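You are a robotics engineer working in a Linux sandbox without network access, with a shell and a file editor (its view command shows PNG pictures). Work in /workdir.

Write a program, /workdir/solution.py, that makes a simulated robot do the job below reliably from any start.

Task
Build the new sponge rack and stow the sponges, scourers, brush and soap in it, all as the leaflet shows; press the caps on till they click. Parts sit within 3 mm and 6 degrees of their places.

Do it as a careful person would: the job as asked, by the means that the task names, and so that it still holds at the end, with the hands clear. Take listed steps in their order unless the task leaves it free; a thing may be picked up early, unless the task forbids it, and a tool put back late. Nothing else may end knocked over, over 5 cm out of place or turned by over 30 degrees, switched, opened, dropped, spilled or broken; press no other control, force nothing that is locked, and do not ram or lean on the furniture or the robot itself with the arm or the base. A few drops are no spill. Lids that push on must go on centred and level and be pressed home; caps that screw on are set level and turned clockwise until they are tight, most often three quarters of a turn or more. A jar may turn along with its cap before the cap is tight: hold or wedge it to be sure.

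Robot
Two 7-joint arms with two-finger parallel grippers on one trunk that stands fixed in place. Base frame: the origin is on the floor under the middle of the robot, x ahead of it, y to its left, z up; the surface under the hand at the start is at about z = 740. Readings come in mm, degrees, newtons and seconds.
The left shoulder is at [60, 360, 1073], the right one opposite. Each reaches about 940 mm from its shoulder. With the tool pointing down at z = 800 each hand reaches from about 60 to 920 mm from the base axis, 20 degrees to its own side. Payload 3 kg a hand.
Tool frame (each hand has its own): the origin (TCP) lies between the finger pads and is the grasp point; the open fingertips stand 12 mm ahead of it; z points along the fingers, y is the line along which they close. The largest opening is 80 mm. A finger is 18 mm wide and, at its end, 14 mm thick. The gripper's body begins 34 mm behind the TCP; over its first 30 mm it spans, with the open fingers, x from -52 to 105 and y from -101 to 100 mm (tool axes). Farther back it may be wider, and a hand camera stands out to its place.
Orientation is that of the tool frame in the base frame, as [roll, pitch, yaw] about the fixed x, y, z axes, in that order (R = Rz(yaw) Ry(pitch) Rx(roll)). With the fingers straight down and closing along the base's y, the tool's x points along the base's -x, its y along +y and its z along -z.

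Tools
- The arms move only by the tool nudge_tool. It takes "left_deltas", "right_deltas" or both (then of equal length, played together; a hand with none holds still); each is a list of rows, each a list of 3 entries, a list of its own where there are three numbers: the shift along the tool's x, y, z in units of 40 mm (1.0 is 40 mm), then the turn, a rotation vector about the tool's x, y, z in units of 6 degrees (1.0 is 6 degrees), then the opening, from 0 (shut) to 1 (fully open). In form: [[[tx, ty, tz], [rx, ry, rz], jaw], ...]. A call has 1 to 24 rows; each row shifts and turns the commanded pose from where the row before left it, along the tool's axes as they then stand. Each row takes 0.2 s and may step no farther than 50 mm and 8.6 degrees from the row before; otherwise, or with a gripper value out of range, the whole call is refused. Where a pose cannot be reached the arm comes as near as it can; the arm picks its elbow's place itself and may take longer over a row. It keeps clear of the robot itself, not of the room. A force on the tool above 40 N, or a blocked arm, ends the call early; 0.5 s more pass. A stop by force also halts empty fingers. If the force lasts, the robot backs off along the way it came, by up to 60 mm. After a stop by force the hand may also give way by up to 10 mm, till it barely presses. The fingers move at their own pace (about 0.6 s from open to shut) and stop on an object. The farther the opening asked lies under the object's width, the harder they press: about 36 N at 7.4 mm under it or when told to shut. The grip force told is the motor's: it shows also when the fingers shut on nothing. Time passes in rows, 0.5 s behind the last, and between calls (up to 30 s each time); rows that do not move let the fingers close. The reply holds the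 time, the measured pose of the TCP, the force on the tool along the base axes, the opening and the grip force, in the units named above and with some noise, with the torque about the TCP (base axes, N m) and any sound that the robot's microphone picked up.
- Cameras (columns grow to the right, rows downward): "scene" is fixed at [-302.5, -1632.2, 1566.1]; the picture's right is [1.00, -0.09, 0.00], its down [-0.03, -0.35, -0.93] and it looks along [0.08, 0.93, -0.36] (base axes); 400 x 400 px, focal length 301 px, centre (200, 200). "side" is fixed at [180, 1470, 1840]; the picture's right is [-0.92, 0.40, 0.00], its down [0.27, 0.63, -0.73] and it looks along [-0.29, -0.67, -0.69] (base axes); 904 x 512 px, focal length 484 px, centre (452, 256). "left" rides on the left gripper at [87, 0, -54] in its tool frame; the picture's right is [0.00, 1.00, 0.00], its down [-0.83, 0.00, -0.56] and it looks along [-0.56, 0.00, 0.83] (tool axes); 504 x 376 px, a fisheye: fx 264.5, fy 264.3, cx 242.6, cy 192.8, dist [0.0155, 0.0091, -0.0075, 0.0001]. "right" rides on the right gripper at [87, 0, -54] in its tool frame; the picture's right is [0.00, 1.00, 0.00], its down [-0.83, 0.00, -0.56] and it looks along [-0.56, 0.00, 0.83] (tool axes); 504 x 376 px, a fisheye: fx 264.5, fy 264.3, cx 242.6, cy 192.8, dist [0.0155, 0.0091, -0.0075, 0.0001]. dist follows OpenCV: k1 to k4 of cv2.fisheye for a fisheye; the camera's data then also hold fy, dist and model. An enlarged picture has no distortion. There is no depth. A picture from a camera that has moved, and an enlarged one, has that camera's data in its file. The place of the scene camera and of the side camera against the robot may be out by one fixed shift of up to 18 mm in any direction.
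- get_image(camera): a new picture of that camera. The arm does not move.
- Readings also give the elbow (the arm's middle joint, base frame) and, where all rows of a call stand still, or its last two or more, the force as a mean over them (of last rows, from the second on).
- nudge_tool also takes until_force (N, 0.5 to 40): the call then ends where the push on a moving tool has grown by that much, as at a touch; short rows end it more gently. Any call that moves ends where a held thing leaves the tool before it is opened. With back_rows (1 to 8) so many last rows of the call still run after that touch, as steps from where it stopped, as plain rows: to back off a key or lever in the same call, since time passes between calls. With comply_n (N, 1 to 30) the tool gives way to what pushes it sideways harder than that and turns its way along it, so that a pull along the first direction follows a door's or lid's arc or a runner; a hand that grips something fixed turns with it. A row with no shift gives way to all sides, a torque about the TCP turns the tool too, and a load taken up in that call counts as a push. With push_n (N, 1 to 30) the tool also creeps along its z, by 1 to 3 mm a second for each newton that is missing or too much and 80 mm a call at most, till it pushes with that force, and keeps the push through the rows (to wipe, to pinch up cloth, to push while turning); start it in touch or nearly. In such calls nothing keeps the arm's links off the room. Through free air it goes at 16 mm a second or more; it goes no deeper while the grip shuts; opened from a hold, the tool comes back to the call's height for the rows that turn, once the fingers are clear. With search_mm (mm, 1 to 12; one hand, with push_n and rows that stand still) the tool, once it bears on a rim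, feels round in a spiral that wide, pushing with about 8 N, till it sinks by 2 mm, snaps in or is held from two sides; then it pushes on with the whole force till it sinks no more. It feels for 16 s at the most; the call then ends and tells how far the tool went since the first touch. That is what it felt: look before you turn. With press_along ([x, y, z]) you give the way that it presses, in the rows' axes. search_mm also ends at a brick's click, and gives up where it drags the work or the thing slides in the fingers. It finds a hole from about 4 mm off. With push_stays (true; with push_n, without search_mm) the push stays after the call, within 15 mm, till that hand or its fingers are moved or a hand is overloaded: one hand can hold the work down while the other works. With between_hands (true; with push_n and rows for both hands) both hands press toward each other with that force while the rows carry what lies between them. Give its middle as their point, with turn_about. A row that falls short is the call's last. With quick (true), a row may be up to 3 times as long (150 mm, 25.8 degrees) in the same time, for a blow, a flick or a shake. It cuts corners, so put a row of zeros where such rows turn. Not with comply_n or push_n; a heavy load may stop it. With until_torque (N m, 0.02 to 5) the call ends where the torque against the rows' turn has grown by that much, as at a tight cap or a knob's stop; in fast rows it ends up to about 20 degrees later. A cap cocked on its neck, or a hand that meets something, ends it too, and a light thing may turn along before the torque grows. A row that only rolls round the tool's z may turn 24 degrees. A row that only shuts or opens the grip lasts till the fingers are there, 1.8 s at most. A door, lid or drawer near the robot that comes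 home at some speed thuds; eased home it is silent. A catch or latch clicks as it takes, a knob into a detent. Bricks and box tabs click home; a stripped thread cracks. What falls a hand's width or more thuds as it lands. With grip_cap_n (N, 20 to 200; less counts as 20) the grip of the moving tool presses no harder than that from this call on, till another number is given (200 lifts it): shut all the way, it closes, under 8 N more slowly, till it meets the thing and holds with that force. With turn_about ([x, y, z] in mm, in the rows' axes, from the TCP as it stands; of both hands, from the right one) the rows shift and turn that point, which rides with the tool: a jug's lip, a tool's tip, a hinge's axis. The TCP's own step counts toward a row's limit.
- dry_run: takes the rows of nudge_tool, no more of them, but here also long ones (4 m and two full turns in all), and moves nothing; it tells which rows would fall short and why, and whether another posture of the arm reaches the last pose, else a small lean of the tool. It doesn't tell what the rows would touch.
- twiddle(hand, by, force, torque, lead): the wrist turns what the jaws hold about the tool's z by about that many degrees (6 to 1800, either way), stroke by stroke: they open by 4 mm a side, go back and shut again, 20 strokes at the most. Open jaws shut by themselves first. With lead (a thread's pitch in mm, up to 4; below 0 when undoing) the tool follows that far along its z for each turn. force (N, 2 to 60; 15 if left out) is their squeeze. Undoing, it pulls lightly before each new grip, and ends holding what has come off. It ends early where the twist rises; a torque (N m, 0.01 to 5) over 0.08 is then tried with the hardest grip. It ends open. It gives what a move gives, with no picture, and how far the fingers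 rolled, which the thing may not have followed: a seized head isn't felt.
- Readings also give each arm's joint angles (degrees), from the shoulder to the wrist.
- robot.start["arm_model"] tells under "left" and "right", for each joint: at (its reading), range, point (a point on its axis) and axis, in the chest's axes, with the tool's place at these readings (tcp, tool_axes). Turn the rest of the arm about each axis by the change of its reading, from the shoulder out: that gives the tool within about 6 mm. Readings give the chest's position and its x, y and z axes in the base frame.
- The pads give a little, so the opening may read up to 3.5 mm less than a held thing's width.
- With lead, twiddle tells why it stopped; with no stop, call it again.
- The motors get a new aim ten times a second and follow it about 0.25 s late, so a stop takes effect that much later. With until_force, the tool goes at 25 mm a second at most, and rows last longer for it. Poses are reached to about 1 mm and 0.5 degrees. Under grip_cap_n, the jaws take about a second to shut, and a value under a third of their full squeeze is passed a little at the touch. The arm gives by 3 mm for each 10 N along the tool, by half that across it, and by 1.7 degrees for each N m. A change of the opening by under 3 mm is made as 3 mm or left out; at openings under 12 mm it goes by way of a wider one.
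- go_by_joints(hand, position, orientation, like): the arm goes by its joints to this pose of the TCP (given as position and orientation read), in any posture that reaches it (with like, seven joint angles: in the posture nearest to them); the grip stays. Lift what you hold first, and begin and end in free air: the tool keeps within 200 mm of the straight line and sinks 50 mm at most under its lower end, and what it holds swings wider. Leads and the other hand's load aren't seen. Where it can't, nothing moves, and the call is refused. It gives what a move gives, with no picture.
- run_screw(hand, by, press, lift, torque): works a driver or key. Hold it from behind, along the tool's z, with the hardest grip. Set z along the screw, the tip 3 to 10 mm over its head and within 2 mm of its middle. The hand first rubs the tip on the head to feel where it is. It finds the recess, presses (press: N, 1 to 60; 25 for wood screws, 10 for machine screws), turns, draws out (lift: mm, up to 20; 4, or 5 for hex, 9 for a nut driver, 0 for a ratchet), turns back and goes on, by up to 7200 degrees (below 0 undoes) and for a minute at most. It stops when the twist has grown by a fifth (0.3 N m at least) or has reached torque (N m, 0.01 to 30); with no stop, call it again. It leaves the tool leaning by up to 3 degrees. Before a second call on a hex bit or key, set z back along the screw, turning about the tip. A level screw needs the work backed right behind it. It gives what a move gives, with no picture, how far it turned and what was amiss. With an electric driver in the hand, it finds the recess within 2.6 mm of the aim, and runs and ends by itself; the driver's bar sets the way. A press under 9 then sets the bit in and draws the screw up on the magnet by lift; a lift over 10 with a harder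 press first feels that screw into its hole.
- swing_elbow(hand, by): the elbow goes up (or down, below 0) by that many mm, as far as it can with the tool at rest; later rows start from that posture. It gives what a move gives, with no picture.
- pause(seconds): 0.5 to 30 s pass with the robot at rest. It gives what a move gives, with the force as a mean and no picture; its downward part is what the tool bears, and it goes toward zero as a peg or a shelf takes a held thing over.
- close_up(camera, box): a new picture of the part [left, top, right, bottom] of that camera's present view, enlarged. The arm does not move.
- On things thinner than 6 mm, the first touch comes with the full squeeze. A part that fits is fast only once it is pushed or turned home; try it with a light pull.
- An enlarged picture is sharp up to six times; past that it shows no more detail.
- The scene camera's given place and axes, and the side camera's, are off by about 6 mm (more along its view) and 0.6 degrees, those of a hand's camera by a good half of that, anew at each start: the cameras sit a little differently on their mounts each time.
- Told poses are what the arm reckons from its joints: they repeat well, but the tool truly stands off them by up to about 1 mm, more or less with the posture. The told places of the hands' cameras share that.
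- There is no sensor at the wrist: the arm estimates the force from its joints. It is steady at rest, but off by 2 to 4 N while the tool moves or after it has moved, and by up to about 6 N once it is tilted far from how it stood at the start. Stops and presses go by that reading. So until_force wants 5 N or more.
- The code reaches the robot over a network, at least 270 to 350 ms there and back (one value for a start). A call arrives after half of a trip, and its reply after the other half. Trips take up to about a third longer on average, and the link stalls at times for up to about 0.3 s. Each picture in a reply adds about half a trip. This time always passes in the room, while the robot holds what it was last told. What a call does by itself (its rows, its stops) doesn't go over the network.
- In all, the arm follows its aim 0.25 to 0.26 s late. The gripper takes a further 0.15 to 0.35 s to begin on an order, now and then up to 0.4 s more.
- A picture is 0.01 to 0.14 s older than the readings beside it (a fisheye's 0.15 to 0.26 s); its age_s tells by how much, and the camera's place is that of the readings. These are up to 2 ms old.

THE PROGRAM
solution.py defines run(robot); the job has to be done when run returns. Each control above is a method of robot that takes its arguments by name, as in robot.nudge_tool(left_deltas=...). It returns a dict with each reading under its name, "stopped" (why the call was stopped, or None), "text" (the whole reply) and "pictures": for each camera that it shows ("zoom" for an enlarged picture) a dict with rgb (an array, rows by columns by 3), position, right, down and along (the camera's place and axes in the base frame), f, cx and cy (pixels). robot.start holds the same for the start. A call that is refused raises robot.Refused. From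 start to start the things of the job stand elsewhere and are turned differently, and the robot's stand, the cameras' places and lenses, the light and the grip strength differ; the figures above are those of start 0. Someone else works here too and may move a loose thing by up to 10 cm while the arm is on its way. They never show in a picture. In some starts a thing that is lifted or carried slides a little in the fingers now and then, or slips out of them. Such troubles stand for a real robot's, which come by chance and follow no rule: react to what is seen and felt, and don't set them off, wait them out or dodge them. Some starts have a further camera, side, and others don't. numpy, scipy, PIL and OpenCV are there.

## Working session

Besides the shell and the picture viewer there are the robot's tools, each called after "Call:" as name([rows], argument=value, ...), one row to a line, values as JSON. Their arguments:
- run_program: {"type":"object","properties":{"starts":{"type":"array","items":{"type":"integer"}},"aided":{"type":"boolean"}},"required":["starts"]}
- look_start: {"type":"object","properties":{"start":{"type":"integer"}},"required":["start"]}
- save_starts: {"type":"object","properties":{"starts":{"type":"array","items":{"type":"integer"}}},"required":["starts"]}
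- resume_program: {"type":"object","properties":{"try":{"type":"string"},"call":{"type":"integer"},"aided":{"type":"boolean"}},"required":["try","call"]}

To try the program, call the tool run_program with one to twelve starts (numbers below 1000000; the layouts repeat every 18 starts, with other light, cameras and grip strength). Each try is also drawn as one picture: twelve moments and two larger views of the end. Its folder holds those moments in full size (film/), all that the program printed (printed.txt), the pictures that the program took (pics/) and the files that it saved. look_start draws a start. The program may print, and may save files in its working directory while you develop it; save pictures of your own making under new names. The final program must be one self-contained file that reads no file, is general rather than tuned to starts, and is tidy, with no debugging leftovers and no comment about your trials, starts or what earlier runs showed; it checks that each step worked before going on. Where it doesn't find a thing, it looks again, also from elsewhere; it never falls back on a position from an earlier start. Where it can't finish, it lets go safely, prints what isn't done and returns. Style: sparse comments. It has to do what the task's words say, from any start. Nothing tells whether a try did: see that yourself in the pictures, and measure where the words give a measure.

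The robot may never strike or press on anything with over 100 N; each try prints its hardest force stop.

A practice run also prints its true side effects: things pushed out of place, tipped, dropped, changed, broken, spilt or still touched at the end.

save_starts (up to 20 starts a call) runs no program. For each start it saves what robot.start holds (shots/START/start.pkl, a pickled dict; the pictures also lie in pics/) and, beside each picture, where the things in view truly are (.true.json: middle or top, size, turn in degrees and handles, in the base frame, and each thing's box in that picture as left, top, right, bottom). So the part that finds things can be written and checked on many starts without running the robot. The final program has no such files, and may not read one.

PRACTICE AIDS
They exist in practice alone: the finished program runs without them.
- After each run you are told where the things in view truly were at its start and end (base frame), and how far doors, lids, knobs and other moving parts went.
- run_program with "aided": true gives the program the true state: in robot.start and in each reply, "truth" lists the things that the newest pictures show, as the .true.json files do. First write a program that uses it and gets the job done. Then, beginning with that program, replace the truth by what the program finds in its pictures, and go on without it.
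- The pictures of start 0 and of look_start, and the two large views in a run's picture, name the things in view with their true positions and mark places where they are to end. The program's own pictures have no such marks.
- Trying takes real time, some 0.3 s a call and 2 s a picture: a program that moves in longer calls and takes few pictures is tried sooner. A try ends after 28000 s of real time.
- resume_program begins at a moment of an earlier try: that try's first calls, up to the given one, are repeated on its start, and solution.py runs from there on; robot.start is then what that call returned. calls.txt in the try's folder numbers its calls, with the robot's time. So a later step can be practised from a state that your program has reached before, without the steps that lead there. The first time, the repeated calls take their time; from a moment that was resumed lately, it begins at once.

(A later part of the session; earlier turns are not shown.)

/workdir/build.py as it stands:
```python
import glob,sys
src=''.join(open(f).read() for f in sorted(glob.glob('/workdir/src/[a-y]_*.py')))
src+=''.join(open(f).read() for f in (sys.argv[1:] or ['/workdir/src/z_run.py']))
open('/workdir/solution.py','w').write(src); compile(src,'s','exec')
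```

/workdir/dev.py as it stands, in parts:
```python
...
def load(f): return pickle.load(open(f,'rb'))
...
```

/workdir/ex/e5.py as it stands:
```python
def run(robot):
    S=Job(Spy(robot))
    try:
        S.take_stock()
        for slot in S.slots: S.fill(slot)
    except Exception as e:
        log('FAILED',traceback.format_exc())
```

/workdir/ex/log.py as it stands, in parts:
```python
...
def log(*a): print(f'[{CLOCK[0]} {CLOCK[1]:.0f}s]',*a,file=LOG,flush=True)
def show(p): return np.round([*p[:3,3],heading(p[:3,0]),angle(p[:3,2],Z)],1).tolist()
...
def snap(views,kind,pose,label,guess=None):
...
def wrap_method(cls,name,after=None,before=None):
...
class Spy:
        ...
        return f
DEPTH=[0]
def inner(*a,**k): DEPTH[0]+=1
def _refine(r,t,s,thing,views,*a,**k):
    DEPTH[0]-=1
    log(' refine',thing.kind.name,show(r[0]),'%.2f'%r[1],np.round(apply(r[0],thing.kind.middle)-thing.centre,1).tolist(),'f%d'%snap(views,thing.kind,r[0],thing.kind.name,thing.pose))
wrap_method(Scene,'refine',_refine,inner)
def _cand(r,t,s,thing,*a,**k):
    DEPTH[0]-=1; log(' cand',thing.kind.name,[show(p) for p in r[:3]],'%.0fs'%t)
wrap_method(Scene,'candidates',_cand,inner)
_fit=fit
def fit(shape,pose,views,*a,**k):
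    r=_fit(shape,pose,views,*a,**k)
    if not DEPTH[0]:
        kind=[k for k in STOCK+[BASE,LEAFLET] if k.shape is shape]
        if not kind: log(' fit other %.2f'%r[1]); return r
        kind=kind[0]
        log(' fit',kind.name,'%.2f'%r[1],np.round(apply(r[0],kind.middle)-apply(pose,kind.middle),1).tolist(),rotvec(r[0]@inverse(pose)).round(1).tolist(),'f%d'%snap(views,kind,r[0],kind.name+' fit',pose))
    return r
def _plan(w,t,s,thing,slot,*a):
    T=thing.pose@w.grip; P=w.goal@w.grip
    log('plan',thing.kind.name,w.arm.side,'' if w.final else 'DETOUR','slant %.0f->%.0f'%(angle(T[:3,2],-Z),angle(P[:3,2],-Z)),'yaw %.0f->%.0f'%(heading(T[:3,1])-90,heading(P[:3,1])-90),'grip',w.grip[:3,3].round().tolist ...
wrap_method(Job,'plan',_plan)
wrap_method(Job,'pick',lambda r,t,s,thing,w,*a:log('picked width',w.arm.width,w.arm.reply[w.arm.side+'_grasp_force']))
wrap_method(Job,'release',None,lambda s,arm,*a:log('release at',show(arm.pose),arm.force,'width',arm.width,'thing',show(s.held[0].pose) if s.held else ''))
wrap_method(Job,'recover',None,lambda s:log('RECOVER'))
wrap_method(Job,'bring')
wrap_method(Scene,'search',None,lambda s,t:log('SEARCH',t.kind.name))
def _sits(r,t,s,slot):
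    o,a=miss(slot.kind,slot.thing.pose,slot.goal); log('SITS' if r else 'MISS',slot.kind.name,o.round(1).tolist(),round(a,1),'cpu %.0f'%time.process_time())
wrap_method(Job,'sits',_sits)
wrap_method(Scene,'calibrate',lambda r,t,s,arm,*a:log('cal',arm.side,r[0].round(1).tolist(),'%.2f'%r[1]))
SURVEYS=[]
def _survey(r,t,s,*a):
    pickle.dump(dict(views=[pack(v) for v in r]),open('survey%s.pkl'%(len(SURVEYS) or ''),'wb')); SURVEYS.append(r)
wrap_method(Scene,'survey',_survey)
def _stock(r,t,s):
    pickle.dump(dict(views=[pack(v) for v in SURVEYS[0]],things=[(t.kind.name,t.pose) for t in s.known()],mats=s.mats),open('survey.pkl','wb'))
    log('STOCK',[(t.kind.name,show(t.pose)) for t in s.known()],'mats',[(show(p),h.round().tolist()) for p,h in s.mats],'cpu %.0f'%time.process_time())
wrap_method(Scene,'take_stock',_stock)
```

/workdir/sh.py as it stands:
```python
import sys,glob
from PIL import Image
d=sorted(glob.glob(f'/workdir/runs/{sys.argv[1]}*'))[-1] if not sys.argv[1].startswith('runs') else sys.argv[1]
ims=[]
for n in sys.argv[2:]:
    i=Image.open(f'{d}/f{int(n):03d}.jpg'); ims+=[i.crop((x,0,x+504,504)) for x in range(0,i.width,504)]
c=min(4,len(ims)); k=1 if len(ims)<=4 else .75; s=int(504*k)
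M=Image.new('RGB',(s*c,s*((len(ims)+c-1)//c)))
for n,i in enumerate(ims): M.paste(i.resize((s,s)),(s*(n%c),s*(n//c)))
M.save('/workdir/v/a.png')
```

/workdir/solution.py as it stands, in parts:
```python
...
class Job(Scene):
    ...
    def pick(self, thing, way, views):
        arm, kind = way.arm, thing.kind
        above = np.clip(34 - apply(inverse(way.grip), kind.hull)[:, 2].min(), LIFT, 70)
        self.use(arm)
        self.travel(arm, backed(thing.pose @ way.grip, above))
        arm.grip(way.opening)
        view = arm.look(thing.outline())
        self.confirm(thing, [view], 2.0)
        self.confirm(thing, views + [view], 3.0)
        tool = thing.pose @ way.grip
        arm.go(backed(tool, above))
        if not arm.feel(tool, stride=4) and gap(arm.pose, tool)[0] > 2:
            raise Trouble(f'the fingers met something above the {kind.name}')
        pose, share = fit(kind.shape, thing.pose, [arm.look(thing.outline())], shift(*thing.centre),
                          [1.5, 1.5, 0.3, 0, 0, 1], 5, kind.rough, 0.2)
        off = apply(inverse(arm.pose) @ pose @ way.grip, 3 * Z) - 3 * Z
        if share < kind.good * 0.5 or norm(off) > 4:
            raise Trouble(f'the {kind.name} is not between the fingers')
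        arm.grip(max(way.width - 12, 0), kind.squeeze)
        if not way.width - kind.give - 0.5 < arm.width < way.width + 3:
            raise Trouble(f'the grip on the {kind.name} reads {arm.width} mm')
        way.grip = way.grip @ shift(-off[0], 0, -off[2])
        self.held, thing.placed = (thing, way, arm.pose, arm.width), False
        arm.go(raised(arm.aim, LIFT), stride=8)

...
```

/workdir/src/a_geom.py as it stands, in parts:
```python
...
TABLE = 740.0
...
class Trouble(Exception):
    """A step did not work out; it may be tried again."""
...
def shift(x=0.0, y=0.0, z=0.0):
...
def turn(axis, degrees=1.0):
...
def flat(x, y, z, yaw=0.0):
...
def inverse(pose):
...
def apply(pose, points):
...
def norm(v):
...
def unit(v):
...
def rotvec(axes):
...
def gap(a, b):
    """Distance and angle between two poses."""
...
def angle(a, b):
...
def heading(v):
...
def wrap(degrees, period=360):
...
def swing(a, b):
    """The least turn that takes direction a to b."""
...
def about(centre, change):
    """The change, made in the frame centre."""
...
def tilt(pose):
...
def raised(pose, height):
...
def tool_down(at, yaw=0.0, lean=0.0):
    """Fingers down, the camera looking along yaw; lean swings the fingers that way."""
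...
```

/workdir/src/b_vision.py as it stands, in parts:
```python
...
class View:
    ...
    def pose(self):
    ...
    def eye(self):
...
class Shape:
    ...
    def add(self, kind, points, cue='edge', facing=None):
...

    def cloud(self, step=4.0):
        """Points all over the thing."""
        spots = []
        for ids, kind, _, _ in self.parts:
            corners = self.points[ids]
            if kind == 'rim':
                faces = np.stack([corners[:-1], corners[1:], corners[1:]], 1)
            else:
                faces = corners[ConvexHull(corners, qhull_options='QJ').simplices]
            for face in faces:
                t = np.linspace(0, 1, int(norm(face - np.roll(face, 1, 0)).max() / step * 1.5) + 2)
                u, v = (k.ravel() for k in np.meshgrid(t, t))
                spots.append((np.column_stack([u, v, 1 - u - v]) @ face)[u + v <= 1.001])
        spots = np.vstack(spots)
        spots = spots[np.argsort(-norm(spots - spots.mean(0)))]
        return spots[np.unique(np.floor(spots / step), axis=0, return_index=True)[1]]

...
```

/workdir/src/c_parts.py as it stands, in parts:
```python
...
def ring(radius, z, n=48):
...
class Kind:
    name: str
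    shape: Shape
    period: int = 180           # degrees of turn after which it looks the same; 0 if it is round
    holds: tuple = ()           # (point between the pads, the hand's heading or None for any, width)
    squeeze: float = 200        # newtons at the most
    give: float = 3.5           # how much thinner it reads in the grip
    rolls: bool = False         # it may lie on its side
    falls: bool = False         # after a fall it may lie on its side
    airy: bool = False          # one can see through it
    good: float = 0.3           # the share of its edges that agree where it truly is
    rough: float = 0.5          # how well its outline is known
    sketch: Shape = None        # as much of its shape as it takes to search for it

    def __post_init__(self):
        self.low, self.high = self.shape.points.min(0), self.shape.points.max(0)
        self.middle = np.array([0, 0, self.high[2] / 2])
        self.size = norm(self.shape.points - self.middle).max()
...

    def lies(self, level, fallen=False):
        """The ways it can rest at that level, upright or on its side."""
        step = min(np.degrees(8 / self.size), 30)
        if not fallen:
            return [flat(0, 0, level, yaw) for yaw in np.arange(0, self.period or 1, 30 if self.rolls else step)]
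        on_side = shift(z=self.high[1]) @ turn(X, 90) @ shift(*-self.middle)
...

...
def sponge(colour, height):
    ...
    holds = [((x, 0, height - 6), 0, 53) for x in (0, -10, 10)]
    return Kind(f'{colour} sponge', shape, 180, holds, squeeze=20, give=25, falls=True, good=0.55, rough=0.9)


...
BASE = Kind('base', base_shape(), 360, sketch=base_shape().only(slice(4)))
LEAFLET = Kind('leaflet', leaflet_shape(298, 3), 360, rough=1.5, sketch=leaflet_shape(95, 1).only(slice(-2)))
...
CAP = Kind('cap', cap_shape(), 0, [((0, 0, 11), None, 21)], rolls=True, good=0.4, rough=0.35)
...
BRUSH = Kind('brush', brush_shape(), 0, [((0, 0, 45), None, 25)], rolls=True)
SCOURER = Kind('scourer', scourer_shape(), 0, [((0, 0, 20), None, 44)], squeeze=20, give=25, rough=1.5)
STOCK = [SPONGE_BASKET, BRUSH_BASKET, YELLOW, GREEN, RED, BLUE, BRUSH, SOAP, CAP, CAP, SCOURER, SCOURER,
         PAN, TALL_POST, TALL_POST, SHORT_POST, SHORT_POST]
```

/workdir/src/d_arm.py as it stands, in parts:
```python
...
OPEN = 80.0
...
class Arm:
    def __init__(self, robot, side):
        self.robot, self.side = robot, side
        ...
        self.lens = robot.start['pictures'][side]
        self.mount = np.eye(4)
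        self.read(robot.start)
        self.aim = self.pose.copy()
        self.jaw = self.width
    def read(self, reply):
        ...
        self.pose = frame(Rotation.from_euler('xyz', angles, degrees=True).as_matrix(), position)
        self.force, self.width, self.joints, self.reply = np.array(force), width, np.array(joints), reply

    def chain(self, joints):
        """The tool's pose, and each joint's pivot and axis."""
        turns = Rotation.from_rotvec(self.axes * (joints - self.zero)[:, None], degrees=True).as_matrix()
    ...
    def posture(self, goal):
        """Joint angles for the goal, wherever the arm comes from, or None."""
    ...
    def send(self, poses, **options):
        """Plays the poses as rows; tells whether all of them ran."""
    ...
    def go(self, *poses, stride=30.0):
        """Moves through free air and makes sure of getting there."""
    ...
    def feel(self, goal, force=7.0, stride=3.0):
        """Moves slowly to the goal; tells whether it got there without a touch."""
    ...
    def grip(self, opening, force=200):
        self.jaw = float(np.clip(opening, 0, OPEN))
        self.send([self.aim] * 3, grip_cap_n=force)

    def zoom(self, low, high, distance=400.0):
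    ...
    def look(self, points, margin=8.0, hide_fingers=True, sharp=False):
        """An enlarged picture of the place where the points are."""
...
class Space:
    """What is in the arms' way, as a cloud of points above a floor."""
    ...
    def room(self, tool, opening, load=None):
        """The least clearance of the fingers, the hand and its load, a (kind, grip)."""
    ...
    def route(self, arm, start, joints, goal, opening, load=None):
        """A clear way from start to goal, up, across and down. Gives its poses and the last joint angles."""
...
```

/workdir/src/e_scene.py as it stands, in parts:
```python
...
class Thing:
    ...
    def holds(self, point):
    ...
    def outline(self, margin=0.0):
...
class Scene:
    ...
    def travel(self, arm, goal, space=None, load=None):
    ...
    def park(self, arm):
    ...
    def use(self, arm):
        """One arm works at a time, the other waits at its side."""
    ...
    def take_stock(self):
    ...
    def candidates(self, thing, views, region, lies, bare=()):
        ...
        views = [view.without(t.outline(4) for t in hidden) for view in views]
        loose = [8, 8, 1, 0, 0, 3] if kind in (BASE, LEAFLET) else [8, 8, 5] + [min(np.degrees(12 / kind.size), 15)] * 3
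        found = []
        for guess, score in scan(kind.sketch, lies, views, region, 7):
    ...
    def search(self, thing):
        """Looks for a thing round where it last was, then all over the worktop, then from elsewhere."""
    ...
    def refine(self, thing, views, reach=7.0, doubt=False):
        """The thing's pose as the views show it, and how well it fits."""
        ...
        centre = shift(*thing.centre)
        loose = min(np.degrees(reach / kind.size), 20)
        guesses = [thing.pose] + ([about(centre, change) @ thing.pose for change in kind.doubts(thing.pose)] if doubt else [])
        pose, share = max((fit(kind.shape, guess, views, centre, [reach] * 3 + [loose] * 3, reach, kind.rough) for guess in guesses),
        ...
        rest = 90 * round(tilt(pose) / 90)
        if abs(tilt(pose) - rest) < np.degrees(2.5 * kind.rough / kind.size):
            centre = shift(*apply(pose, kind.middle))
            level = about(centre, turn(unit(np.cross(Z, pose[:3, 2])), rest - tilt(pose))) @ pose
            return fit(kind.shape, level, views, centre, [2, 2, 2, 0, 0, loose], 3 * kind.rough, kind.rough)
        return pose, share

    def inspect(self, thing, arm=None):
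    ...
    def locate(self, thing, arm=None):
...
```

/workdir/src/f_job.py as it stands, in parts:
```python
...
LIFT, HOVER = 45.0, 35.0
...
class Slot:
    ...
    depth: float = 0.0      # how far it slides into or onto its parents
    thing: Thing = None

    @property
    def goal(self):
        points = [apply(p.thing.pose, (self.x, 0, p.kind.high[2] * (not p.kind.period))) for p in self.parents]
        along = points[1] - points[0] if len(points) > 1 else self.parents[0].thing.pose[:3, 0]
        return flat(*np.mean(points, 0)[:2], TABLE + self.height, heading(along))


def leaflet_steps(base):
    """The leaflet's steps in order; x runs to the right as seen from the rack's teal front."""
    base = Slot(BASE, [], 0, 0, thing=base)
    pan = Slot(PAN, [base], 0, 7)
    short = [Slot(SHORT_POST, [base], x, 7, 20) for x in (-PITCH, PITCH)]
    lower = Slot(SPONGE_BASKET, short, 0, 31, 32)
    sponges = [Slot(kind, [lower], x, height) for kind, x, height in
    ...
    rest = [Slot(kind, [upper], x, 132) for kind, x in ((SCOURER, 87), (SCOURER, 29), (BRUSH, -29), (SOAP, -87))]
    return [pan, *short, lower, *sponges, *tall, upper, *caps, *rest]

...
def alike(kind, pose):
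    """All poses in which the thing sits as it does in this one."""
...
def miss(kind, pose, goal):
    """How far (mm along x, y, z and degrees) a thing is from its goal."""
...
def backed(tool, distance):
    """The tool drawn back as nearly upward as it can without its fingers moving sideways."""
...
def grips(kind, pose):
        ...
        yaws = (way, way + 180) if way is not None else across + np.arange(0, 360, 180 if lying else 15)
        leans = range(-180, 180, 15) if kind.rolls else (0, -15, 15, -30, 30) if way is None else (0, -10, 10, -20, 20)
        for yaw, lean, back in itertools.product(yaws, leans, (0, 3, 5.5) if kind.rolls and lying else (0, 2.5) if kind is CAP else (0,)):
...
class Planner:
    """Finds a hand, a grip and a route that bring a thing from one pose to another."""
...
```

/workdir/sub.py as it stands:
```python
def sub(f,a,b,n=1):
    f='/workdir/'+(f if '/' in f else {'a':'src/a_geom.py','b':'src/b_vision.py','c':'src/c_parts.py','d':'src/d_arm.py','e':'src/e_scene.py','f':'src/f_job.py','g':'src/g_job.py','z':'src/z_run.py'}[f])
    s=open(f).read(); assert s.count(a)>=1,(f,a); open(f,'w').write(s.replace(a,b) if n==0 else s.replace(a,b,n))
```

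```bash
cd /workdir && python - <<'E'
import pickle,base64
d=pickle.load(open('shots/0/start.pkl','rb'))
lens={s:{k:v for k,v in d['pictures'][s].items() if k!='rgb'} for s in('left','right')}
open('ex/e6.py','w').write(f'''
import pickle,base64
MODEL,LENS=pickle.loads(base64.b64decode({base64.b64encode(pickle.dumps((d['arm_model'],lens)))!r}))
def run(robot):
    class R:
        def __getattr__(s,n): return getattr(robot,n)
    r=R(); r.start=dict(robot.nudge_tool(right_deltas=[[[0,0,0],[0,0,0],1]])); r.start['arm_model']=MODEL; r.start['pictures']=LENS
    arm=Arm(r,'right')
    arm.go(raised(arm.aim,60))
    arm.go(*Space().route(arm,arm.aim,arm.joints,tool_down((577.8,10.6,1000),0),80)[0])
    arm.grip(0)
    arm.go(tool_down((577.8,10.6,940),0))
    arm.feel(tool_down((577.8,10.6,925),0),5,1.5); print(arm.reply['text'][:900])
    for k in range(12):
        arm.send([raised(arm.aim,-1.3)]+[raised(arm.aim,-1.3)]*2)
        print(round(arm.aim[2,3],1),arm.pose[2,3],arm.force,[l for l in arm.reply['text'].split(chr(10)) if 'lick' in l or 'ound' in l or 'heard' in l],[k for k in arm.reply if not k.startswith(('left','right','chest'))][5:])
        if arm.force[2]>30: break
    arm.go(raised(arm.aim,20))
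    arm.feel(tool_down((577.8,10.6,925),0),5,1.5); print(arm.pose[2,3],arm.force)
''')
E
python build.py ex/e6.py; sed -n 624,628p runs/014_start0/calls.txt | cut -c1-150
```

```text
624 1282.0 s nudge_tool
625 1285.6 s nudge_tool
626 1285.9 s close_up
627 1292.5 s nudge_tool
628 1293.5 s nudge_tool
```

Call:
resume_program(try="014_start0", call=626, aided=true)

```text
start 0: the program ran to its end; ended at 1322 s after 21 calls; force stops 0; side effects: caddy cap1 is still touched; picture: runs/015_start0/film.png
truly, at the start (base frame, mm): rack base middle [569.0, 144.0, 753.0], turned -86.0 degrees; drip pan middle [357.0, 83.0, 758.0], turned 89.0 degrees; sponge basket middle [481.0, 395.0, 765.0], turned -3.0 degrees; brush basket middle [458.0, 589.0, 764.0], turned -164.0 degrees; short post middle [456.0, 195.0, 786.0], turned -90.0 degrees; tall post middle [456.0, 255.0, 804.0], turned -90.0 degrees; short post middle [456.0, 105.0, 786.0], turned -90.0 degrees; tall post middle [456.0, 45.0, 804.0], turned -90.0 degrees; yellow dish sponge middle [450.0, -100.0, 764.0], turned -87.0 degrees; green dish sponge middle [540.0, -220.0, 764.0], turned -92.0 degrees; red dish sponge middle [450.0, -220.0, 762.0], turned -88.0 degrees; blue dish sponge middle [540.0, -100.0, 761.0], turned -93.0 degrees; soap dispenser middle [688.0, -190.0, 791.0], turned 93.0 degrees; pot brush middle [326.0, -251.0, 773.0], turned 157.0 degrees; wire scourer middle [622.0, -66.0, 767.0], turned -147.0 degrees; wire scourer middle [715.0, -111.0, 757.0], turned -147.0 degrees
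truly, at the end (base frame, mm): rack base middle [569.0, 144.0, 753.0], turned -86.0 degrees; drip pan middle [569.0, 145.0, 755.0], turned -87.0 degrees; sponge basket middle [569.0, 144.0, 786.0], turned -86.0 degrees; brush basket middle [569.0, 145.0, 884.0], turned -86.0 degrees; short post middle [560.0, 278.0, 783.0], turned -73.0 degrees; tall post middle [560.0, 278.0, 855.0], turned -91.0 degrees; short post middle [578.0, 11.0, 783.0], turned -87.0 degrees; tall post middle [578.0, 11.0, 855.0], turned -84.0 degrees; yellow dish sponge middle [565.0, 202.0, 788.0], turned -86.0 degrees; green dish sponge middle [564.0, 202.0, 816.0], turned -86.0 degrees; red dish sponge middle [572.0, 86.0, 786.0], turned -86.0 degrees; blue dish sponge middle [572.0, 87.0, 809.0], turned -86.0 degrees; soap dispenser middle [688.0, -190.0, 791.0], turned 93.0 degrees; pot brush middle [326.0, -251.0, 773.0], turned 157.0 degrees; wire scourer middle [622.0, -66.0, 767.0], turned -147.0 degrees; wire scourer middle [715.0, -111.0, 757.0], turned -147.0 degrees
time_s: 1301.9
left_position: [340.4, 598.9, 1101.6]
left_orientation: [179.8, 0.2, -140.1]
left_force: [-0.8, -1.0, -0.4]
left_torque: [-0.03, -0.19, -0.09]
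left_width: 79.6
left_grasp_force: 0.0
left_joint angles: [-116.5, -70.7, 54.2, 141.6, 50.1, 94.6, -46.3]
left_elbow: [246.2, 137.1, 1223.0]
right_position: [578.2, 11.2, 932.0]
right_orientation: [179.8, -0.1, -180.0]
right_force: [-0.9, -0.1, 1.1]
right_torque: [-0.06, -0.08, -0.05]
right_width: 0.0
right_grasp_force: 28.2
right_joint angles: [18.8, 25.4, 18.3, 106.4, -9.9, 49.8, 41.9]
right_elbow: [247.1, -269.0, 1324.9]
right joints allow a turn about the tool's z of: [80.0, -280.0]
chest position: [0.0, 0.1, 1073.0]
chest axes: [[1.0, 0.0, 0.0], [0.0, 1.0, 0.0], [0.0, 0.0, 1.0]]
stopped in row 9 (right hand): the force on the tool changed by as much as was asked; the commanded pose now lies on the row's line, as far along as th
930.7 931.9 [-0.4 -1.   5.2] [] []
929.4 931.8 [-0.7 -0.9  7. ] [] []
928.1 931.7 [-0.9 -2.3  8.7] [] []
926.8 931.7 [-1.5 -1.5 10.5] [] []
925.5 931.2 [-1.3 -1.6 12.4] [] []
924.2 930.4 [-0.9 -0.4 13.3] ['heard: snap'] ['pictures']
922.9 930.4 [-0.9 -0.6 15.2] [] []
921.6 930.4 [-0.9 -0.8 16.9] [] []
920.3 930.7 [-1.  -0.5 18.4] [] []
919.0 930.6 [-1.2 -1.3 21.5] [] []
917.7 930.6 [-1.3  0.2 23.7] [] []
916.4 930.6 [-0.8 -0.5 26. ] [] []
930.8 [-1.  -1.1  1. ]
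```

```bash
cd /workdir && python sh.py 014 59 68 84 92 109 117 123 125
```

```text
(no output)
```

View /workdir/v/a.png

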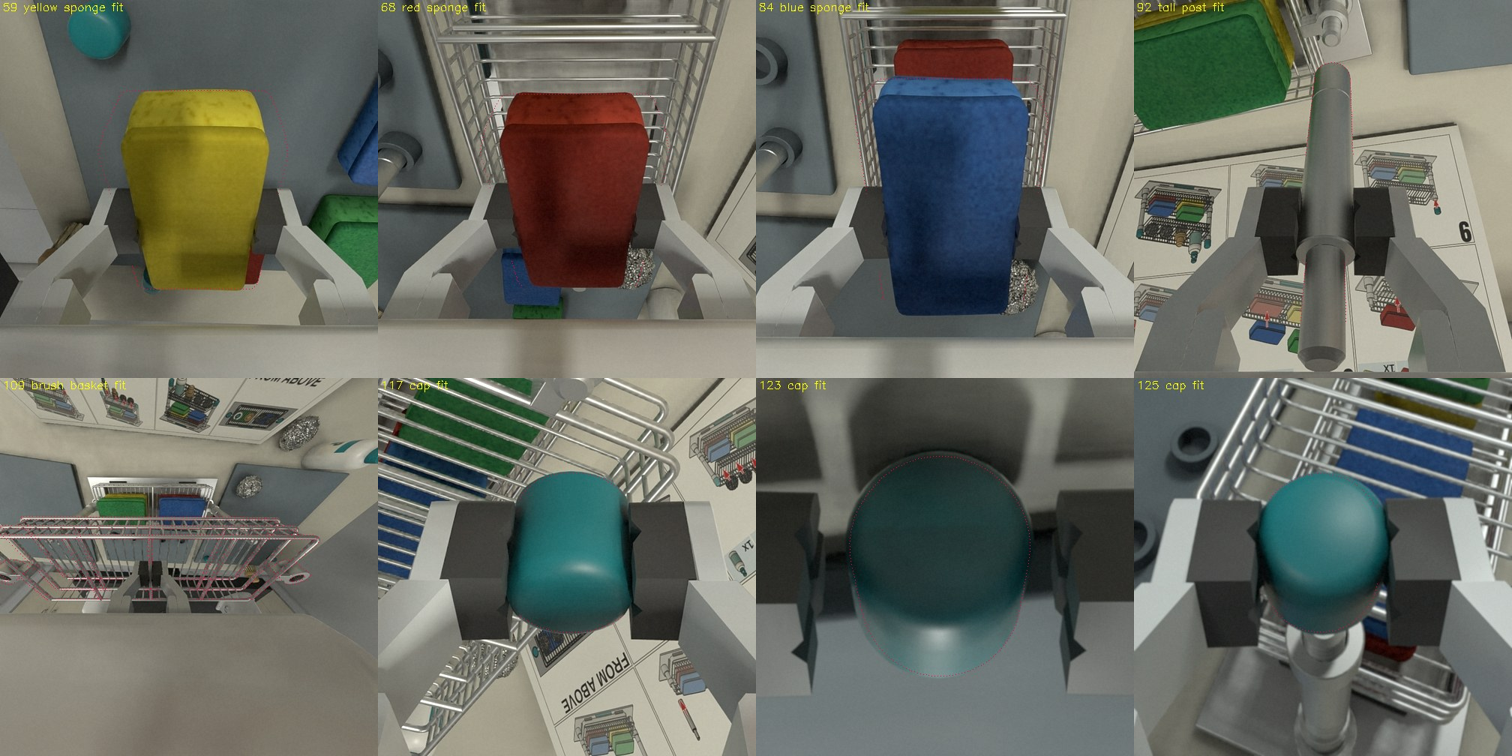

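```bash
cd /workdir && python - <<'E'
from sub import sub
sub('b','''    def cloud(self, step''','''    def squeezed(self, axis, factor):
        other = copy.copy(self)
        other.points = self.points - np.outer(self.points @ axis, axis) * (1 - factor)
        return other

    def cloud(self, step''')
sub('c','''    airy: bool''','''    ball: bool = False          # its outline does not tell how it is turned
    airy: bool''')
sub('c','''squeeze=20, give=25, rough=1.5)''','''squeeze=20, give=25, ball=True, good=0.5, rough=1.5)''')
sub('d','''        self.force, self.width, self.joints, self.reply = np.array(force), width, np.array(joints), reply
''','''        self.force, self.width, self.joints, self.reply = np.array(force), width, np.array(joints), reply
        self.squeeze = reply[f'{self.side}_grasp_force']
        self.heard += str(reply.get('heard', ''))
''')
sub('d','''        self.mount = np.eye(4)
''','''        self.mount = np.eye(4)
        self.heard = ''
''')
sub('d','''        self.send([self.aim] * 3, grip_cap_n=force)
''','''        if not self.send([self.aim] * 3, grip_cap_n=force):
            self.send([self.aim] * 2)
''')
sub('e','''        loose = [8, 8, 1, 0, 0, 3] if kind in (BASE, LEAFLET) else [8, 8, 5] + [min(np.degrees(12 / kind.size), 15)] * 3
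''','''        loose = [8, 8, 1, 0, 0, 3] if kind in (BASE, LEAFLET) else [8, 8, 5] + [kind.turn_for(12)] * 3
''')
sub('e','''        loose = min(np.degrees(reach / kind.size), 20)
''','''        loose = kind.turn_for(reach)
''')
sub('c','''    def lies(self''','''    def turn_for(self, distance):
        """The turn, in degrees, that moves its outline about that far."""
        return 0 if self.ball else min(np.degrees(distance / self.size), 20)

    def lies(self''')
sub('e','''        if abs(tilt(pose) - rest) < np.degrees(2.5 * kind.rough / kind.size):
            centre = shift(*apply(pose, kind.middle))
            level = about(centre, turn(unit(np.cross(Z, pose[:3, 2])), rest - tilt(pose))) @ pose
            return fit(kind.shape, level, views, centre, [2, 2, 2, 0, 0, loose], 3 * kind.rough, kind.rough)
        return pose, share
''','''        askew = abs(tilt(pose) - rest) / np.degrees(kind.rough / kind.size)
        if askew < 8:
            centre = shift(*apply(pose, kind.middle))
            level = about(centre, turn(unit(np.cross(Z, pose[:3, 2])), rest - tilt(pose))) @ pose
            level = fit(kind.shape, level, views, centre, [2, 2, 2, 0, 0, loose], 4 * kind.rough, kind.rough)
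            if askew < 2 or level[1] > 0.9 * share:
                return level
        return pose, share
''')
sub('f','''    thing: Thing = None

    @property
    def goal(self):
        points = [apply(p.thing.pose, (self.x, 0, p.kind.high[2] * (not p.kind.period))) for p in self.parents]
        along = points[1] - points[0] if len(points) > 1 else self.parents[0].thing.pose[:3, 0]
        return flat(*np.mean(points, 0)[:2], TABLE + self.height, heading(along))
''','''    thing: Thing = None
    tries: int = 0
    done: bool = False

    @property
    def goal(self):
        if not self.parents:
            return self.thing.pose
        first = self.parents[0]
        points = [apply(p.thing.pose, (0, 0, 0 if p.kind.period else p.kind.high[2])) for p in self.parents]
        yaw = heading(first.goal[:3, 0])
        if len(points) > 1 or first.kind.period:
            yaw += wrap(heading(points[1] - points[0] if len(points) > 1 else first.thing.pose[:3, 0]) - yaw, 180)
        return flat(*np.mean(points, 0)[:2], TABLE + self.height, yaw) @ shift(self.x)
''')
sub('f','''    return [pan, *short, lower, *sponges, *tall, upper, *caps, *rest]''','''    return [[pan], short, [lower], sponges[:2], sponges[2:], tall, [upper], caps, rest]''')
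sub('f','''(0, -15, 15, -30, 30) if way is None''','''range(-45, 46, 15) if way is None''')
E
cat > src/g_job.py <<'E'
# ---------------------------------------------------------------- the job

@dataclass
class Hold:
    """A thing in a hand: where it came from, and what the gripper read on taking it."""
    thing: Thing
    way: Way
    origin: np.ndarray
    width: float
    squeeze: float


class Job(Scene):
    def __init__(self, robot):
        super().__init__(robot)
        self.steps = leaflet_steps(self.base)
        self.slots = sum(self.steps, [])
        self.hold = None
        self.clicked = set()

    def plan(self, things, slot, favourite):
        """One of the things and a way for it: to the slot if possible, else to a place on the way."""
        goals = alike(slot.kind, slot.goal)
        planners = [Planner(self, thing) for thing in things]
        for method in Planner.way, Planner.detour:
            for thing, planner in zip(things, planners):
                way = method(planner, thing.pose, goals, slot.depth, favourite)
                if way:
                    way.final = method is Planner.way
                    return thing, way
        raise Trouble(f'no hand can bring the {slot.kind.name} to its place')

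    def confirm(self, thing, views, reach):
        pose, share = self.refine(thing, views, reach)
        if share < thing.kind.good * 0.6:
            raise Trouble(f'the {thing.kind.name} is no longer where it was')
        thing.pose = pose

    def pick(self, thing, way, views):
        arm, kind = way.arm, thing.kind
        above = np.clip(34 - apply(inverse(way.grip), kind.hull)[:, 2].min(), LIFT, 70)
        self.use(arm)
        self.travel(arm, backed(thing.pose @ way.grip, above))
        arm.grip(way.opening)
        view = arm.look(thing.outline())
        self.confirm(thing, [view], 2.0)
        self.confirm(thing, views + [view], 3.0)
        tool = thing.pose @ way.grip
        arm.go(backed(tool, above))
        if not arm.feel(tool, stride=4) and gap(arm.pose, tool)[0] > 2:
            raise Trouble(f'the fingers met something above the {kind.name}')
        pose, share = fit(kind.shape, thing.pose, [arm.look(thing.outline())], shift(*thing.centre),
                          [1.5, 1.5, 0.3, 0, 0, 1], 5, max(kind.rough, 0.8), 0.2)
        off = apply(inverse(arm.pose) @ pose @ way.grip, 3 * Z) - 3 * Z
        if share < kind.good * 0.4 or norm(off) > 4:
            raise Trouble(f'the {kind.name} is not between the fingers')
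        arm.grip(max(way.width - 12, 0), kind.squeeze)
        if not max(way.width - kind.give - 0.5, 1) < arm.width < way.width + 3 or arm.squeeze < 1:
            raise Trouble(f'the fingers have no proper hold of the {kind.name}')
        way.grip = way.grip @ shift(-off[0], 0, -off[2])
        self.hold, thing.placed = Hold(thing, way, arm.pose @ inverse(way.grip), arm.width, arm.squeeze), False
        arm.go(raised(arm.aim, LIFT), stride=8)

    def holding(self):
        arm = self.hold.way.arm
        return arm.width > 0.5 * self.hold.width and arm.squeeze > 0.25 * self.hold.squeeze

    def check_grip(self):
        """Looks how the thing hangs in the hand: it may have slid or swung in the fingers."""
        thing, way = self.hold.thing, self.hold.way
        arm, kind = way.arm, thing.kind
        if not self.holding():
            raise Trouble(f'the {kind.name} has slipped out')
        thing.pose = arm.pose @ inverse(way.grip)
        view = arm.look(thing.outline(), 20)
        shape = kind.shape.squeezed(way.grip[:3, 1], arm.width / way.width) if kind.soft else kind.shape
        centre = arm.pose @ swing(Z, unit(arm.pose[2, :3] * [1, 0, 1]))
        swung, found = kind.turn_for(5), []
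        for x, z, lean in {(0, 0, 0), *itertools.product((0, -4, 4), (0, -4, -8, -12), (0, -swung, swung))}:
            guess = about(centre, shift(x, 0, z) @ turn(Y, lean)) @ thing.pose
            pose, share = fit(shape, guess, [view], centre, [1.5, 0.3, 3, 0.5, swung / 2, 0.5], 3.5, max(kind.rough, 0.6), 0.15)
            far, twisted = gap(inverse(thing.pose) @ arm.pose, inverse(pose) @ arm.pose)
            found.append((share * (1 - 0.015 * (far + twisted / max(swung, 1) * 5)) + 0.03 * (x == z == lean), pose))
        share, pose = max(found, key=lambda option: option[0])
        if share < 0.15:
            raise Trouble(f'the {kind.name} does not hang in the hand as it should')
        thing.pose, way.grip = pose, inverse(pose) @ arm.pose

    def place(self, thing, way):
        arm, kind, depth = way.arm, thing.kind, way.depth
        space = self.space(thing)
        self.check_grip()
        self.travel(arm, raised(way.goal @ way.grip, depth + HOVER), space, (kind, way.grip))
        arm.heard = ''
        for aside in [np.zeros(3), *ring(1.3, 0, 4)[:4]][:5 if depth else 2]:
            self.check_grip()
            tool = shift(*aside) @ way.goal @ way.grip
            if space.room(tool, way.width + 6) < -2:
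                raise Trouble(f'the {kind.name} has slid too far in the fingers')
            arm.go(raised(tool, depth + HOVER - 5))
            if arm.feel(raised(tool, depth + 6), stride=4):
                lag = arm.aim @ inverse(arm.pose)
                arm.feel(lag @ raised(tool, -2 if depth else -0.5), stride=2.5)
            if (arm.pose - tool)[2, 3] < 4.5 or not self.holding():
                thing.pose = arm.pose @ inverse(way.grip)
                return self.release(arm, way.width + 6)
            arm.go(raised(tool, depth + HOVER), stride=8)
        raise Trouble(f'the {kind.name} does not go down into its place')

    def release(self, arm, opening):
        arm.grip(opening)
        self.hold = None
        arm.feel(backed(arm.aim, 20), 10, 5)
        arm.go(backed(arm.aim, 45))
        arm.grip(OPEN)

    def press(self, cap):
        """Presses a cap home with the shut fingertips, until it clicks."""
        top = apply(cap.pose, (0, 0, CAP.high[2] + 12))
        space = self.space(cap)
        tools = [(arm, tool_down(top, yaw)) for arm in (self.active, self.other(self.active)) for yaw in range(-180, 180, 15)]
        tools.sort(key=lambda option: gap(option[0].aim, option[1])[1] + 500 * (option[0] is not self.active))
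        arm, tool = next(((arm, tool) for arm, tool in tools if space.room(tool, 0) > 8
                          and space.route(arm, arm.aim, arm.joints, raised(tool, 30), OPEN)
                          and arm.posture(raised(tool, -25)) is not None), (None, None))
        if not arm:
            raise Trouble('no hand can press the cap')
        self.use(arm)
        self.travel(arm, raised(tool, 30))
        arm.grip(0)
        arm.heard = ''
        arm.go(raised(tool, 6), stride=8)
        for force in 18, 28, 35:
            arm.feel(raised(tool, -28), force, 1.5)
            arm.go(raised(tool, 6), stride=8)
            if clicks(arm.heard):
                self.clicked.add(cap)
                break
        arm.go(raised(tool, 45))
        arm.grip(OPEN)

    def recover(self):
        """After a mishap: brings back what the hand holds, or finds what fell, and gets the hand clear."""
        hold, arm = self.hold, self.active
        if hold and self.holding():
            tool = hold.origin @ hold.way.grip
            self.travel(arm, raised(tool, LIFT), self.space(hold.thing), (hold.thing.kind, hold.way.grip))
            arm.feel(tool, stride=3)
            hold.thing.pose = arm.pose @ inverse(hold.way.grip)
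            return self.release(arm, hold.way.opening)
        if hold:
            self.hold, hold.thing.pose = None, arm.pose @ inverse(hold.way.grip)
            self.doubt()
        if self.space().room(arm.aim, OPEN) < 10:
            if arm.squeeze > 1 and arm.width > 1:
                arm.grip(arm.width + 8)
            arm.go(backed(arm.aim, 45), stride=8)
        if arm.jaw < OPEN:
            arm.grip(OPEN)
        if hold:
            self.search(hold.thing)

    def doubt(self):
        """Has the things looked at again that lie on top in the rack."""
        placed = [slot for slot in self.slots if slot.done]
        for slot in placed:
            above = [other.thing for other in placed if other.height > slot.height]
            spots = [slot.thing.centre * [1, 1, 0] + thing.centre * Z for thing in above]
            slot.done = any(thing.holds(spot) or slot.thing.holds(thing.centre * [1, 1, 0] + slot.thing.centre * Z)
                            for thing, spot in zip(above, spots))

    def sits(self, slot, slack=1.0):
        off, turned = miss(slot.kind, slot.thing.pose, slot.goal)
        return norm(off[:2]) < 3 * slack and abs(off[2]) < 4 * slack and turned < 6 * slack

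    def advance(self, slot):
        """Takes a step nearer to having the slot filled, or finds that it is."""
        if slot.thing and slot.thing.placed:
            self.locate(slot.thing, self.active)
            if self.sits(slot, (0.7, 0.7, 0.9, 1.0, 2.5)[min(slot.tries, 4)]) or slot.thing in self.clicked:
                slot.thing.placed = True
                if slot.kind is CAP and slot.thing not in self.clicked:
                    self.press(slot.thing)
                slot.done = True
                return
        slot.tries += 1
        things = [slot.thing] if slot.thing else [t for t in self.stock if t.kind is slot.kind and all(s.thing is not t for s in self.slots)]
        for thing in things:
            if thing.pose is None:
                self.search(thing)
        things.sort(key=lambda t: t.centre[1] * np.sign(self.base.centre[1] - slot.goal[1, 3]) * (-1) ** (slot.tries // 3))
        thing, way = self.plan(things, slot, self.active)
        for parent in slot.parents:
            self.locate(parent.thing, way.arm)
        views = self.locate(thing, way.arm)
        _, way = self.plan([thing], slot, way.arm)
        self.pick(thing, way, views)
        slot.thing = thing
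        self.place(thing, way)
        thing.placed = way.final
        if way.final and clicks(way.arm.heard):
            self.clicked.add(thing)

    def work(self):
        """Goes through the leaflet's steps; a slot that gives trouble waits for the others of its step."""
        mishaps = dict.fromkeys(self.slots, 0)
        while not all(slot.done for slot in self.slots):
            step = next(step for step in self.steps if not all(slot.done for slot in step))
            slot = min((slot for slot in step if not slot.done), key=lambda slot: (not slot.thing, mishaps[slot]))
            if slot.tries + mishaps[slot] > 16:
                raise Trouble(f'the {slot.kind.name} will not go into its place')
            try:
                self.recover()
                self.advance(slot)
            except Trouble as trouble:
                print(f'{trouble}; trying again')
                mishaps[slot] += 1


def clicks(sounds):
    return 'snap' in sounds or 'click' in sounds


E
python - <<'E'
import sys; sys.path.insert(0,'/workdir')
from sub import sub
sub('c','''    squeeze: float = 200        # newtons at the most
    give: float = 3.5           # how much thinner it reads in the grip
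''','''    soft: bool = False          # it gives in the grip
''')
sub('c','squeeze=20, give=25,','soft=True,',0)
sub('g','''        arm.grip(max(way.width - 12, 0), kind.squeeze)
        if not max(way.width - kind.give - 0.5, 1) < arm.width''','''        arm.grip(max(way.width - 12, 0), 20 if kind.soft else 200)
        if not max(way.width - (14 if kind.soft else 4), 1) < arm.width''')
s=open('/workdir/ex/log.py').read()
s=s[:s.index('DEPTH=[0]')]+'''DEPTH=[0]
def inner(*a,**k): DEPTH[0]+=1
def _refine(r,t,s,thing,views,*a,**k):
    DEPTH[0]-=1
    log(' refine',thing.kind.name,show(r[0]),'%.2f'%r[1],np.round(apply(r[0],thing.kind.middle)-thing.centre,1).tolist(),'f%d'%snap(views,thing.kind,r[0],thing.kind.name,thing.pose))
wrap_method(Scene,'refine',_refine,inner)
def _cand(r,t,s,thing,*a,**k):
    DEPTH[0]-=1; log(' cand',thing.kind.name,[show(p) for p in r[:3]],'%.0fs'%t)
wrap_method(Scene,'candidates',_cand,inner)
_fit=fit; FITS=[]
def fit(shape,pose,views,*a,**k):
    r=_fit(shape,pose,views,*a,**k); FITS.append((shape,views,r)); del FITS[:-60]
    if not DEPTH[0]:
        kind=[k for k in STOCK+[BASE,LEAFLET] if k.shape is shape]
        if not kind: log(' fit other %.2f'%r[1]); return r
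        kind=kind[0]
        log(' fit',kind.name,'%.2f'%r[1],np.round(apply(r[0],kind.middle)-apply(pose,kind.middle),1).tolist(),rotvec(r[0]@inverse(pose)).round(1).tolist(),'f%d'%snap(views,kind,r[0],kind.name+' fit',pose))
    return r
_cg=Job.check_grip
def check_grip(s):
    h=s.hold; before=h.way.arm.pose@inverse(h.way.grip); DEPTH[0]+=1; FITS.clear(); kind=h.thing.kind
    try: _cg(s)
    finally:
        DEPTH[0]-=1
        if FITS:
            p=h.thing.pose; sh=[r[1] for _,_,r in FITS if r[0] is p]; k=copy.copy(kind); k.shape=FITS[0][0]
            log(' grip',kind.name,np.round(sh,2),'best %.2f'%max(r[1] for _,_,r in FITS),np.round(apply(p,kind.middle)-apply(before,kind.middle),1).tolist(),rotvec(p@inverse(before)).round(1).tolist(),'f%d'%snap(FITS[0][1],k,p,kind.name+' grip',before))
Job.check_grip=check_grip
def _plan(r,t,s,*a):
    thing,w=r; T=thing.pose@w.grip; P=w.goal@w.grip
    log('plan',thing.kind.name,w.arm.side,'' if w.final else 'DETOUR','slant %.0f->%.0f'%(angle(T[:3,2],-Z),angle(P[:3,2],-Z)),'yaw %.0f->%.0f'%(heading(T[:3,1])-90,heading(P[:3,1])-90),'grip',w.grip[:3,3].round().tolist(),'open',w.opening,'goal',show(w.goal),'%.1fs'%t)
wrap_method(Job,'plan',_plan)
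wrap_method(Job,'pick',lambda r,t,s,thing,w,*a:log('picked width',w.arm.width,w.arm.squeeze))
wrap_method(Job,'release',None,lambda s,arm,*a:log('release',arm.force,'width',arm.width,'thing',show(s.hold.thing.pose) if s.hold else ''))
wrap_method(Job,'recover')
wrap_method(Job,'press',lambda r,t,s,cap:log('PRESSED',cap in s.clicked))
def state(s):
    return dict(things=[(t.pose,t.placed) for t in [s.base,s.leaflet]+s.stock],mats=s.mats,fixed=s.fixed,clicked=[s.stock.index(t) for t in s.clicked],
      slots=[(s.stock.index(l.thing) if l.thing else None,l.tries,l.done) for l in s.slots],active=s.active.side,floor=s.floor,
      arms=[{k:v for k,v in a.__dict__.items() if k not in('robot','reply','lens')} for a in s.arms],lens=[{k:v for k,v in a.lens.items() if k!='rgb'} for a in s.arms],clock=CLOCK[0])
def _adv(s,slot):
    log('== advance',slot.kind.name,slot.tries); pickle.dump(state(s),open('state%d.pkl'%CLOCK[0],'wb'))
wrap_method(Job,'advance',None,_adv)
wrap_method(Scene,'search',None,lambda s,t:log('SEARCH',t.kind.name))
def _sits(r,t,s,slot,*a):
    o,a=miss(slot.kind,slot.thing.pose,slot.goal); log('SITS' if r else 'MISS',slot.kind.name,o.round(1).tolist(),round(a,1))
wrap_method(Job,'sits',_sits)
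'''+s[s.index("wrap_method(Scene,'calibrate'"):]
open('/workdir/ex/log.py','w').write(s)
open('/workdir/ex/restore.py','w').write('''def restore(robot,st):
    S=Job.__new__(Job); S.arms=[Arm.__new__(Arm) for _ in range(2)]; S.left,S.right=S.arms
    for a,d,l in zip(S.arms,st['arms'],st['lens']): a.__dict__.update(d); a.lens=l; a.robot=robot; a.reply={}
    S.base,S.leaflet,S.stock=Thing(BASE),Thing(LEAFLET),[Thing(k) for k in STOCK]
    for t,(p,pl) in zip([S.base,S.leaflet]+S.stock,st['things']): t.pose,t.placed=p,pl
    S.mats,S.fixed,S.floor=st['mats'],st['fixed'],st['floor']; S.active=getattr(S,st['active']); S.hold=None
    S.clicked={S.stock[k] for k in st['clicked']}; S.steps=leaflet_steps(S.base); S.slots=sum(S.steps,[])
    for l,(k,n,d) in zip(S.slots,st['slots']): l.thing,l.tries,l.done=(None if k is None else S.stock[k]),n,d
    return S
''')
open('/workdir/res.py','w').write('''import sys,base64,zlib,subprocess
b=base64.b64encode(zlib.compress(open(f'runs/{sys.argv[1]}/state{sys.argv[2]}.pkl','rb').read()))
open('ex/tmp.py','w').write(open('ex/restore.py').read()+f\'\'\'
import base64,zlib
def run(robot):
    st=pickle.loads(zlib.decompress(base64.b64decode({b!r}))); CLOCK[0]=st['clock']
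    S=restore(Spy(robot),st)
    try: finish(S)
    except Exception as e: log('FAILED',traceback.format_exc())
\'\'\')
subprocess.run(['python','build.py','ex/log.py','ex/tmp.py'])
''')
open('/workdir/src/h_run.py','w').write('''def finish(job):
    job.work()
    job.doubt()
    job.work()
    for arm in job.arms:
        job.park(arm)


''')
open('/workdir/ex/e5.py','w').write('''def run(robot):
    S=Job(Spy(robot))
    try:
        S.take_stock()
        finish(S)
        log('END cpu %.0f'%time.process_time())
    except Exception as e:
        log('FAILED',traceback.format_exc())
''')
E
python build.py ex/log.py ex/e5.py
```

```text
(no output)
```

Call:
run_program(starts=[0,1], aided=true)

```text
start 0: the program ran to its end; ended at 825 s after 404 calls; force stops 0; side effects: none; picture: runs/016_start0/film.png
truly, at the start (base frame, mm): rack base middle [569.0, 144.0, 753.0], turned -86.0 degrees; drip pan middle [357.0, 83.0, 758.0], turned 89.0 degrees; sponge basket middle [481.0, 395.0, 765.0], turned -3.0 degrees; brush basket middle [458.0, 589.0, 764.0], turned -164.0 degrees; short post middle [456.0, 195.0, 786.0], turned -90.0 degrees; tall post middle [456.0, 255.0, 804.0], turned -90.0 degrees; short post middle [456.0, 105.0, 786.0], turned -90.0 degrees; tall post middle [456.0, 45.0, 804.0], turned -90.0 degrees; yellow dish sponge middle [450.0, -100.0, 764.0], turned -87.0 degrees; green dish sponge middle [540.0, -220.0, 764.0], turned -92.0 degrees; red dish sponge middle [450.0, -220.0, 762.0], turned -88.0 degrees; blue dish sponge middle [540.0, -100.0, 761.0], turned -93.0 degrees; soap dispenser middle [688.0, -190.0, 791.0], turned 93.0 degrees; pot brush middle [326.0, -251.0, 773.0], turned 157.0 degrees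; wire scourer middle [622.0, -66.0, 767.0], turned -147.0 degrees; wire scourer middle [715.0, -111.0, 757.0], turned -147.0 degrees
truly, at the end (base frame, mm): rack base middle [568.0, 144.0, 753.0], turned -87.0 degrees; drip pan middle [568.0, 145.0, 755.0], turned -86.0 degrees; sponge basket middle [569.0, 144.0, 786.0], turned -87.0 degrees; brush basket middle [458.0, 589.0, 764.0], turned -164.0 degrees; short post middle [561.0, 278.0, 783.0], turned -73.0 degrees; tall post middle [456.0, 255.0, 804.0], turned -90.0 degrees; short post middle [576.0, 11.0, 783.0], turned -95.0 degrees; tall post middle [456.0, 45.0, 804.0], turned -90.0 degrees; yellow dish sponge middle [565.0, 201.0, 788.0], turned -86.0 degrees; green dish sponge middle [540.0, -220.0, 764.0], turned -92.0 degrees; red dish sponge middle [450.0, -220.0, 762.0], turned -88.0 degrees; blue dish sponge middle [540.0, -100.0, 761.0], turned -93.0 degrees; soap dispenser middle [688.0, -190.0, 791.0], turned 93.0 degrees; pot brush middle [326.0, -251.0, 773.0], turned 157.0 degrees; wire scourer middle [622.0, -66.0, 767.0], turned -147.0 degrees; wire scourer middle [715.0, -111.0, 757.0], turned -147.0 degrees
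the short post does not go down into its place; trying again
no hand can bring the red sponge to its place; trying again
no hand can bring the red sponge to its place; trying again
no hand can bring the red sponge to its place; trying again
no hand can bring the red sponge to its place; trying again
no hand can bring the red sponge to its place; trying again
no hand can bring the red sponge to its place; trying again
no hand can bring the red sponge to its place; trying again
no hand can bring the red sponge to its place; trying again
no hand can bring the red sponge to its place; trying again

start 1: the program ran to its end; ended at 1035 s after 514 calls; force stops 0; side effects: none; picture: runs/016_start1/film.png
truly, at the start (base frame, mm): rack base middle [525.0, 100.0, 753.0], turned -90.0 degrees; drip pan middle [331.0, 99.0, 758.0], turned -90.0 degrees; sponge basket middle [446.0, 371.0, 765.0], turned 7.0 degrees; brush basket middle [422.0, 541.0, 765.0], turned 169.0 degrees; short post middle [405.0, 143.0, 786.0], turned -90.0 degrees; tall post middle [406.0, 203.0, 804.0], turned -90.0 degrees; short post middle [405.0, 53.0, 786.0], turned -90.0 degrees; tall post middle [405.0, -7.0, 804.0], turned -90.0 degrees; yellow dish sponge middle [400.0, -150.0, 764.0], turned -87.0 degrees; green dish sponge middle [490.0, -270.0, 764.0], turned -92.0 degrees; red dish sponge middle [410.0, -316.0, 762.0], turned -101.0 degrees; blue dish sponge middle [490.0, -150.0, 761.0], turned -93.0 degrees; soap dispenser middle [639.0, -189.0, 791.0], turned 172.0 degrees; pot brush middle [276.0, -269.0, 773.0], turned -90.0 degrees; wire scourer middle [607.0, -122.0, 767.0], turned -176.0 degrees; wire scourer middle [674.0, -278.0, 757.0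], turned -97.0 degrees
truly, at the end (base frame, mm): rack base middle [525.0, 100.0, 753.0], turned -90.0 degrees; drip pan middle [525.0, 100.0, 755.0], turned -90.0 degrees; sponge basket middle [525.0, 100.0, 786.0], turned 90.0 degrees; brush basket middle [422.0, 541.0, 765.0], turned 169.0 degrees; short post middle [525.0, 234.0, 783.0], turned -94.0 degrees; tall post middle [525.0, 235.0, 855.0], turned -87.0 degrees; short post middle [525.0, -34.0, 783.0], turned -88.0 degrees; tall post middle [526.0, -34.0, 855.0], turned -88.0 degrees; yellow dish sponge middle [526.0, 158.0, 788.0], turned -90.0 degrees; green dish sponge middle [525.0, 158.0, 816.0], turned -90.0 degrees; red dish sponge middle [526.0, 42.0, 786.0], turned -90.0 degrees; blue dish sponge middle [527.0, 42.0, 809.0], turned -90.0 degrees; soap dispenser middle [639.0, -189.0, 791.0], turned 172.0 degrees; pot brush middle [276.0, -269.0, 773.0], turned -90.0 degrees; wire scourer middle [607.0, -122.0, 767.0], turned -176.0 degrees; wire scourer middle [674.0, -278.0, 757.0], turned -97.0 degrees
no clear way for the left arm; trying again
no clear way for the left arm; trying again
no clear way for the left arm; trying again
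no clear way for the left arm; trying again
no clear way for the left arm; trying again
no clear way for the left arm; trying again
no clear way for the left arm; trying again
no clear way for the left arm; trying again
no clear way for the left arm; trying again
```

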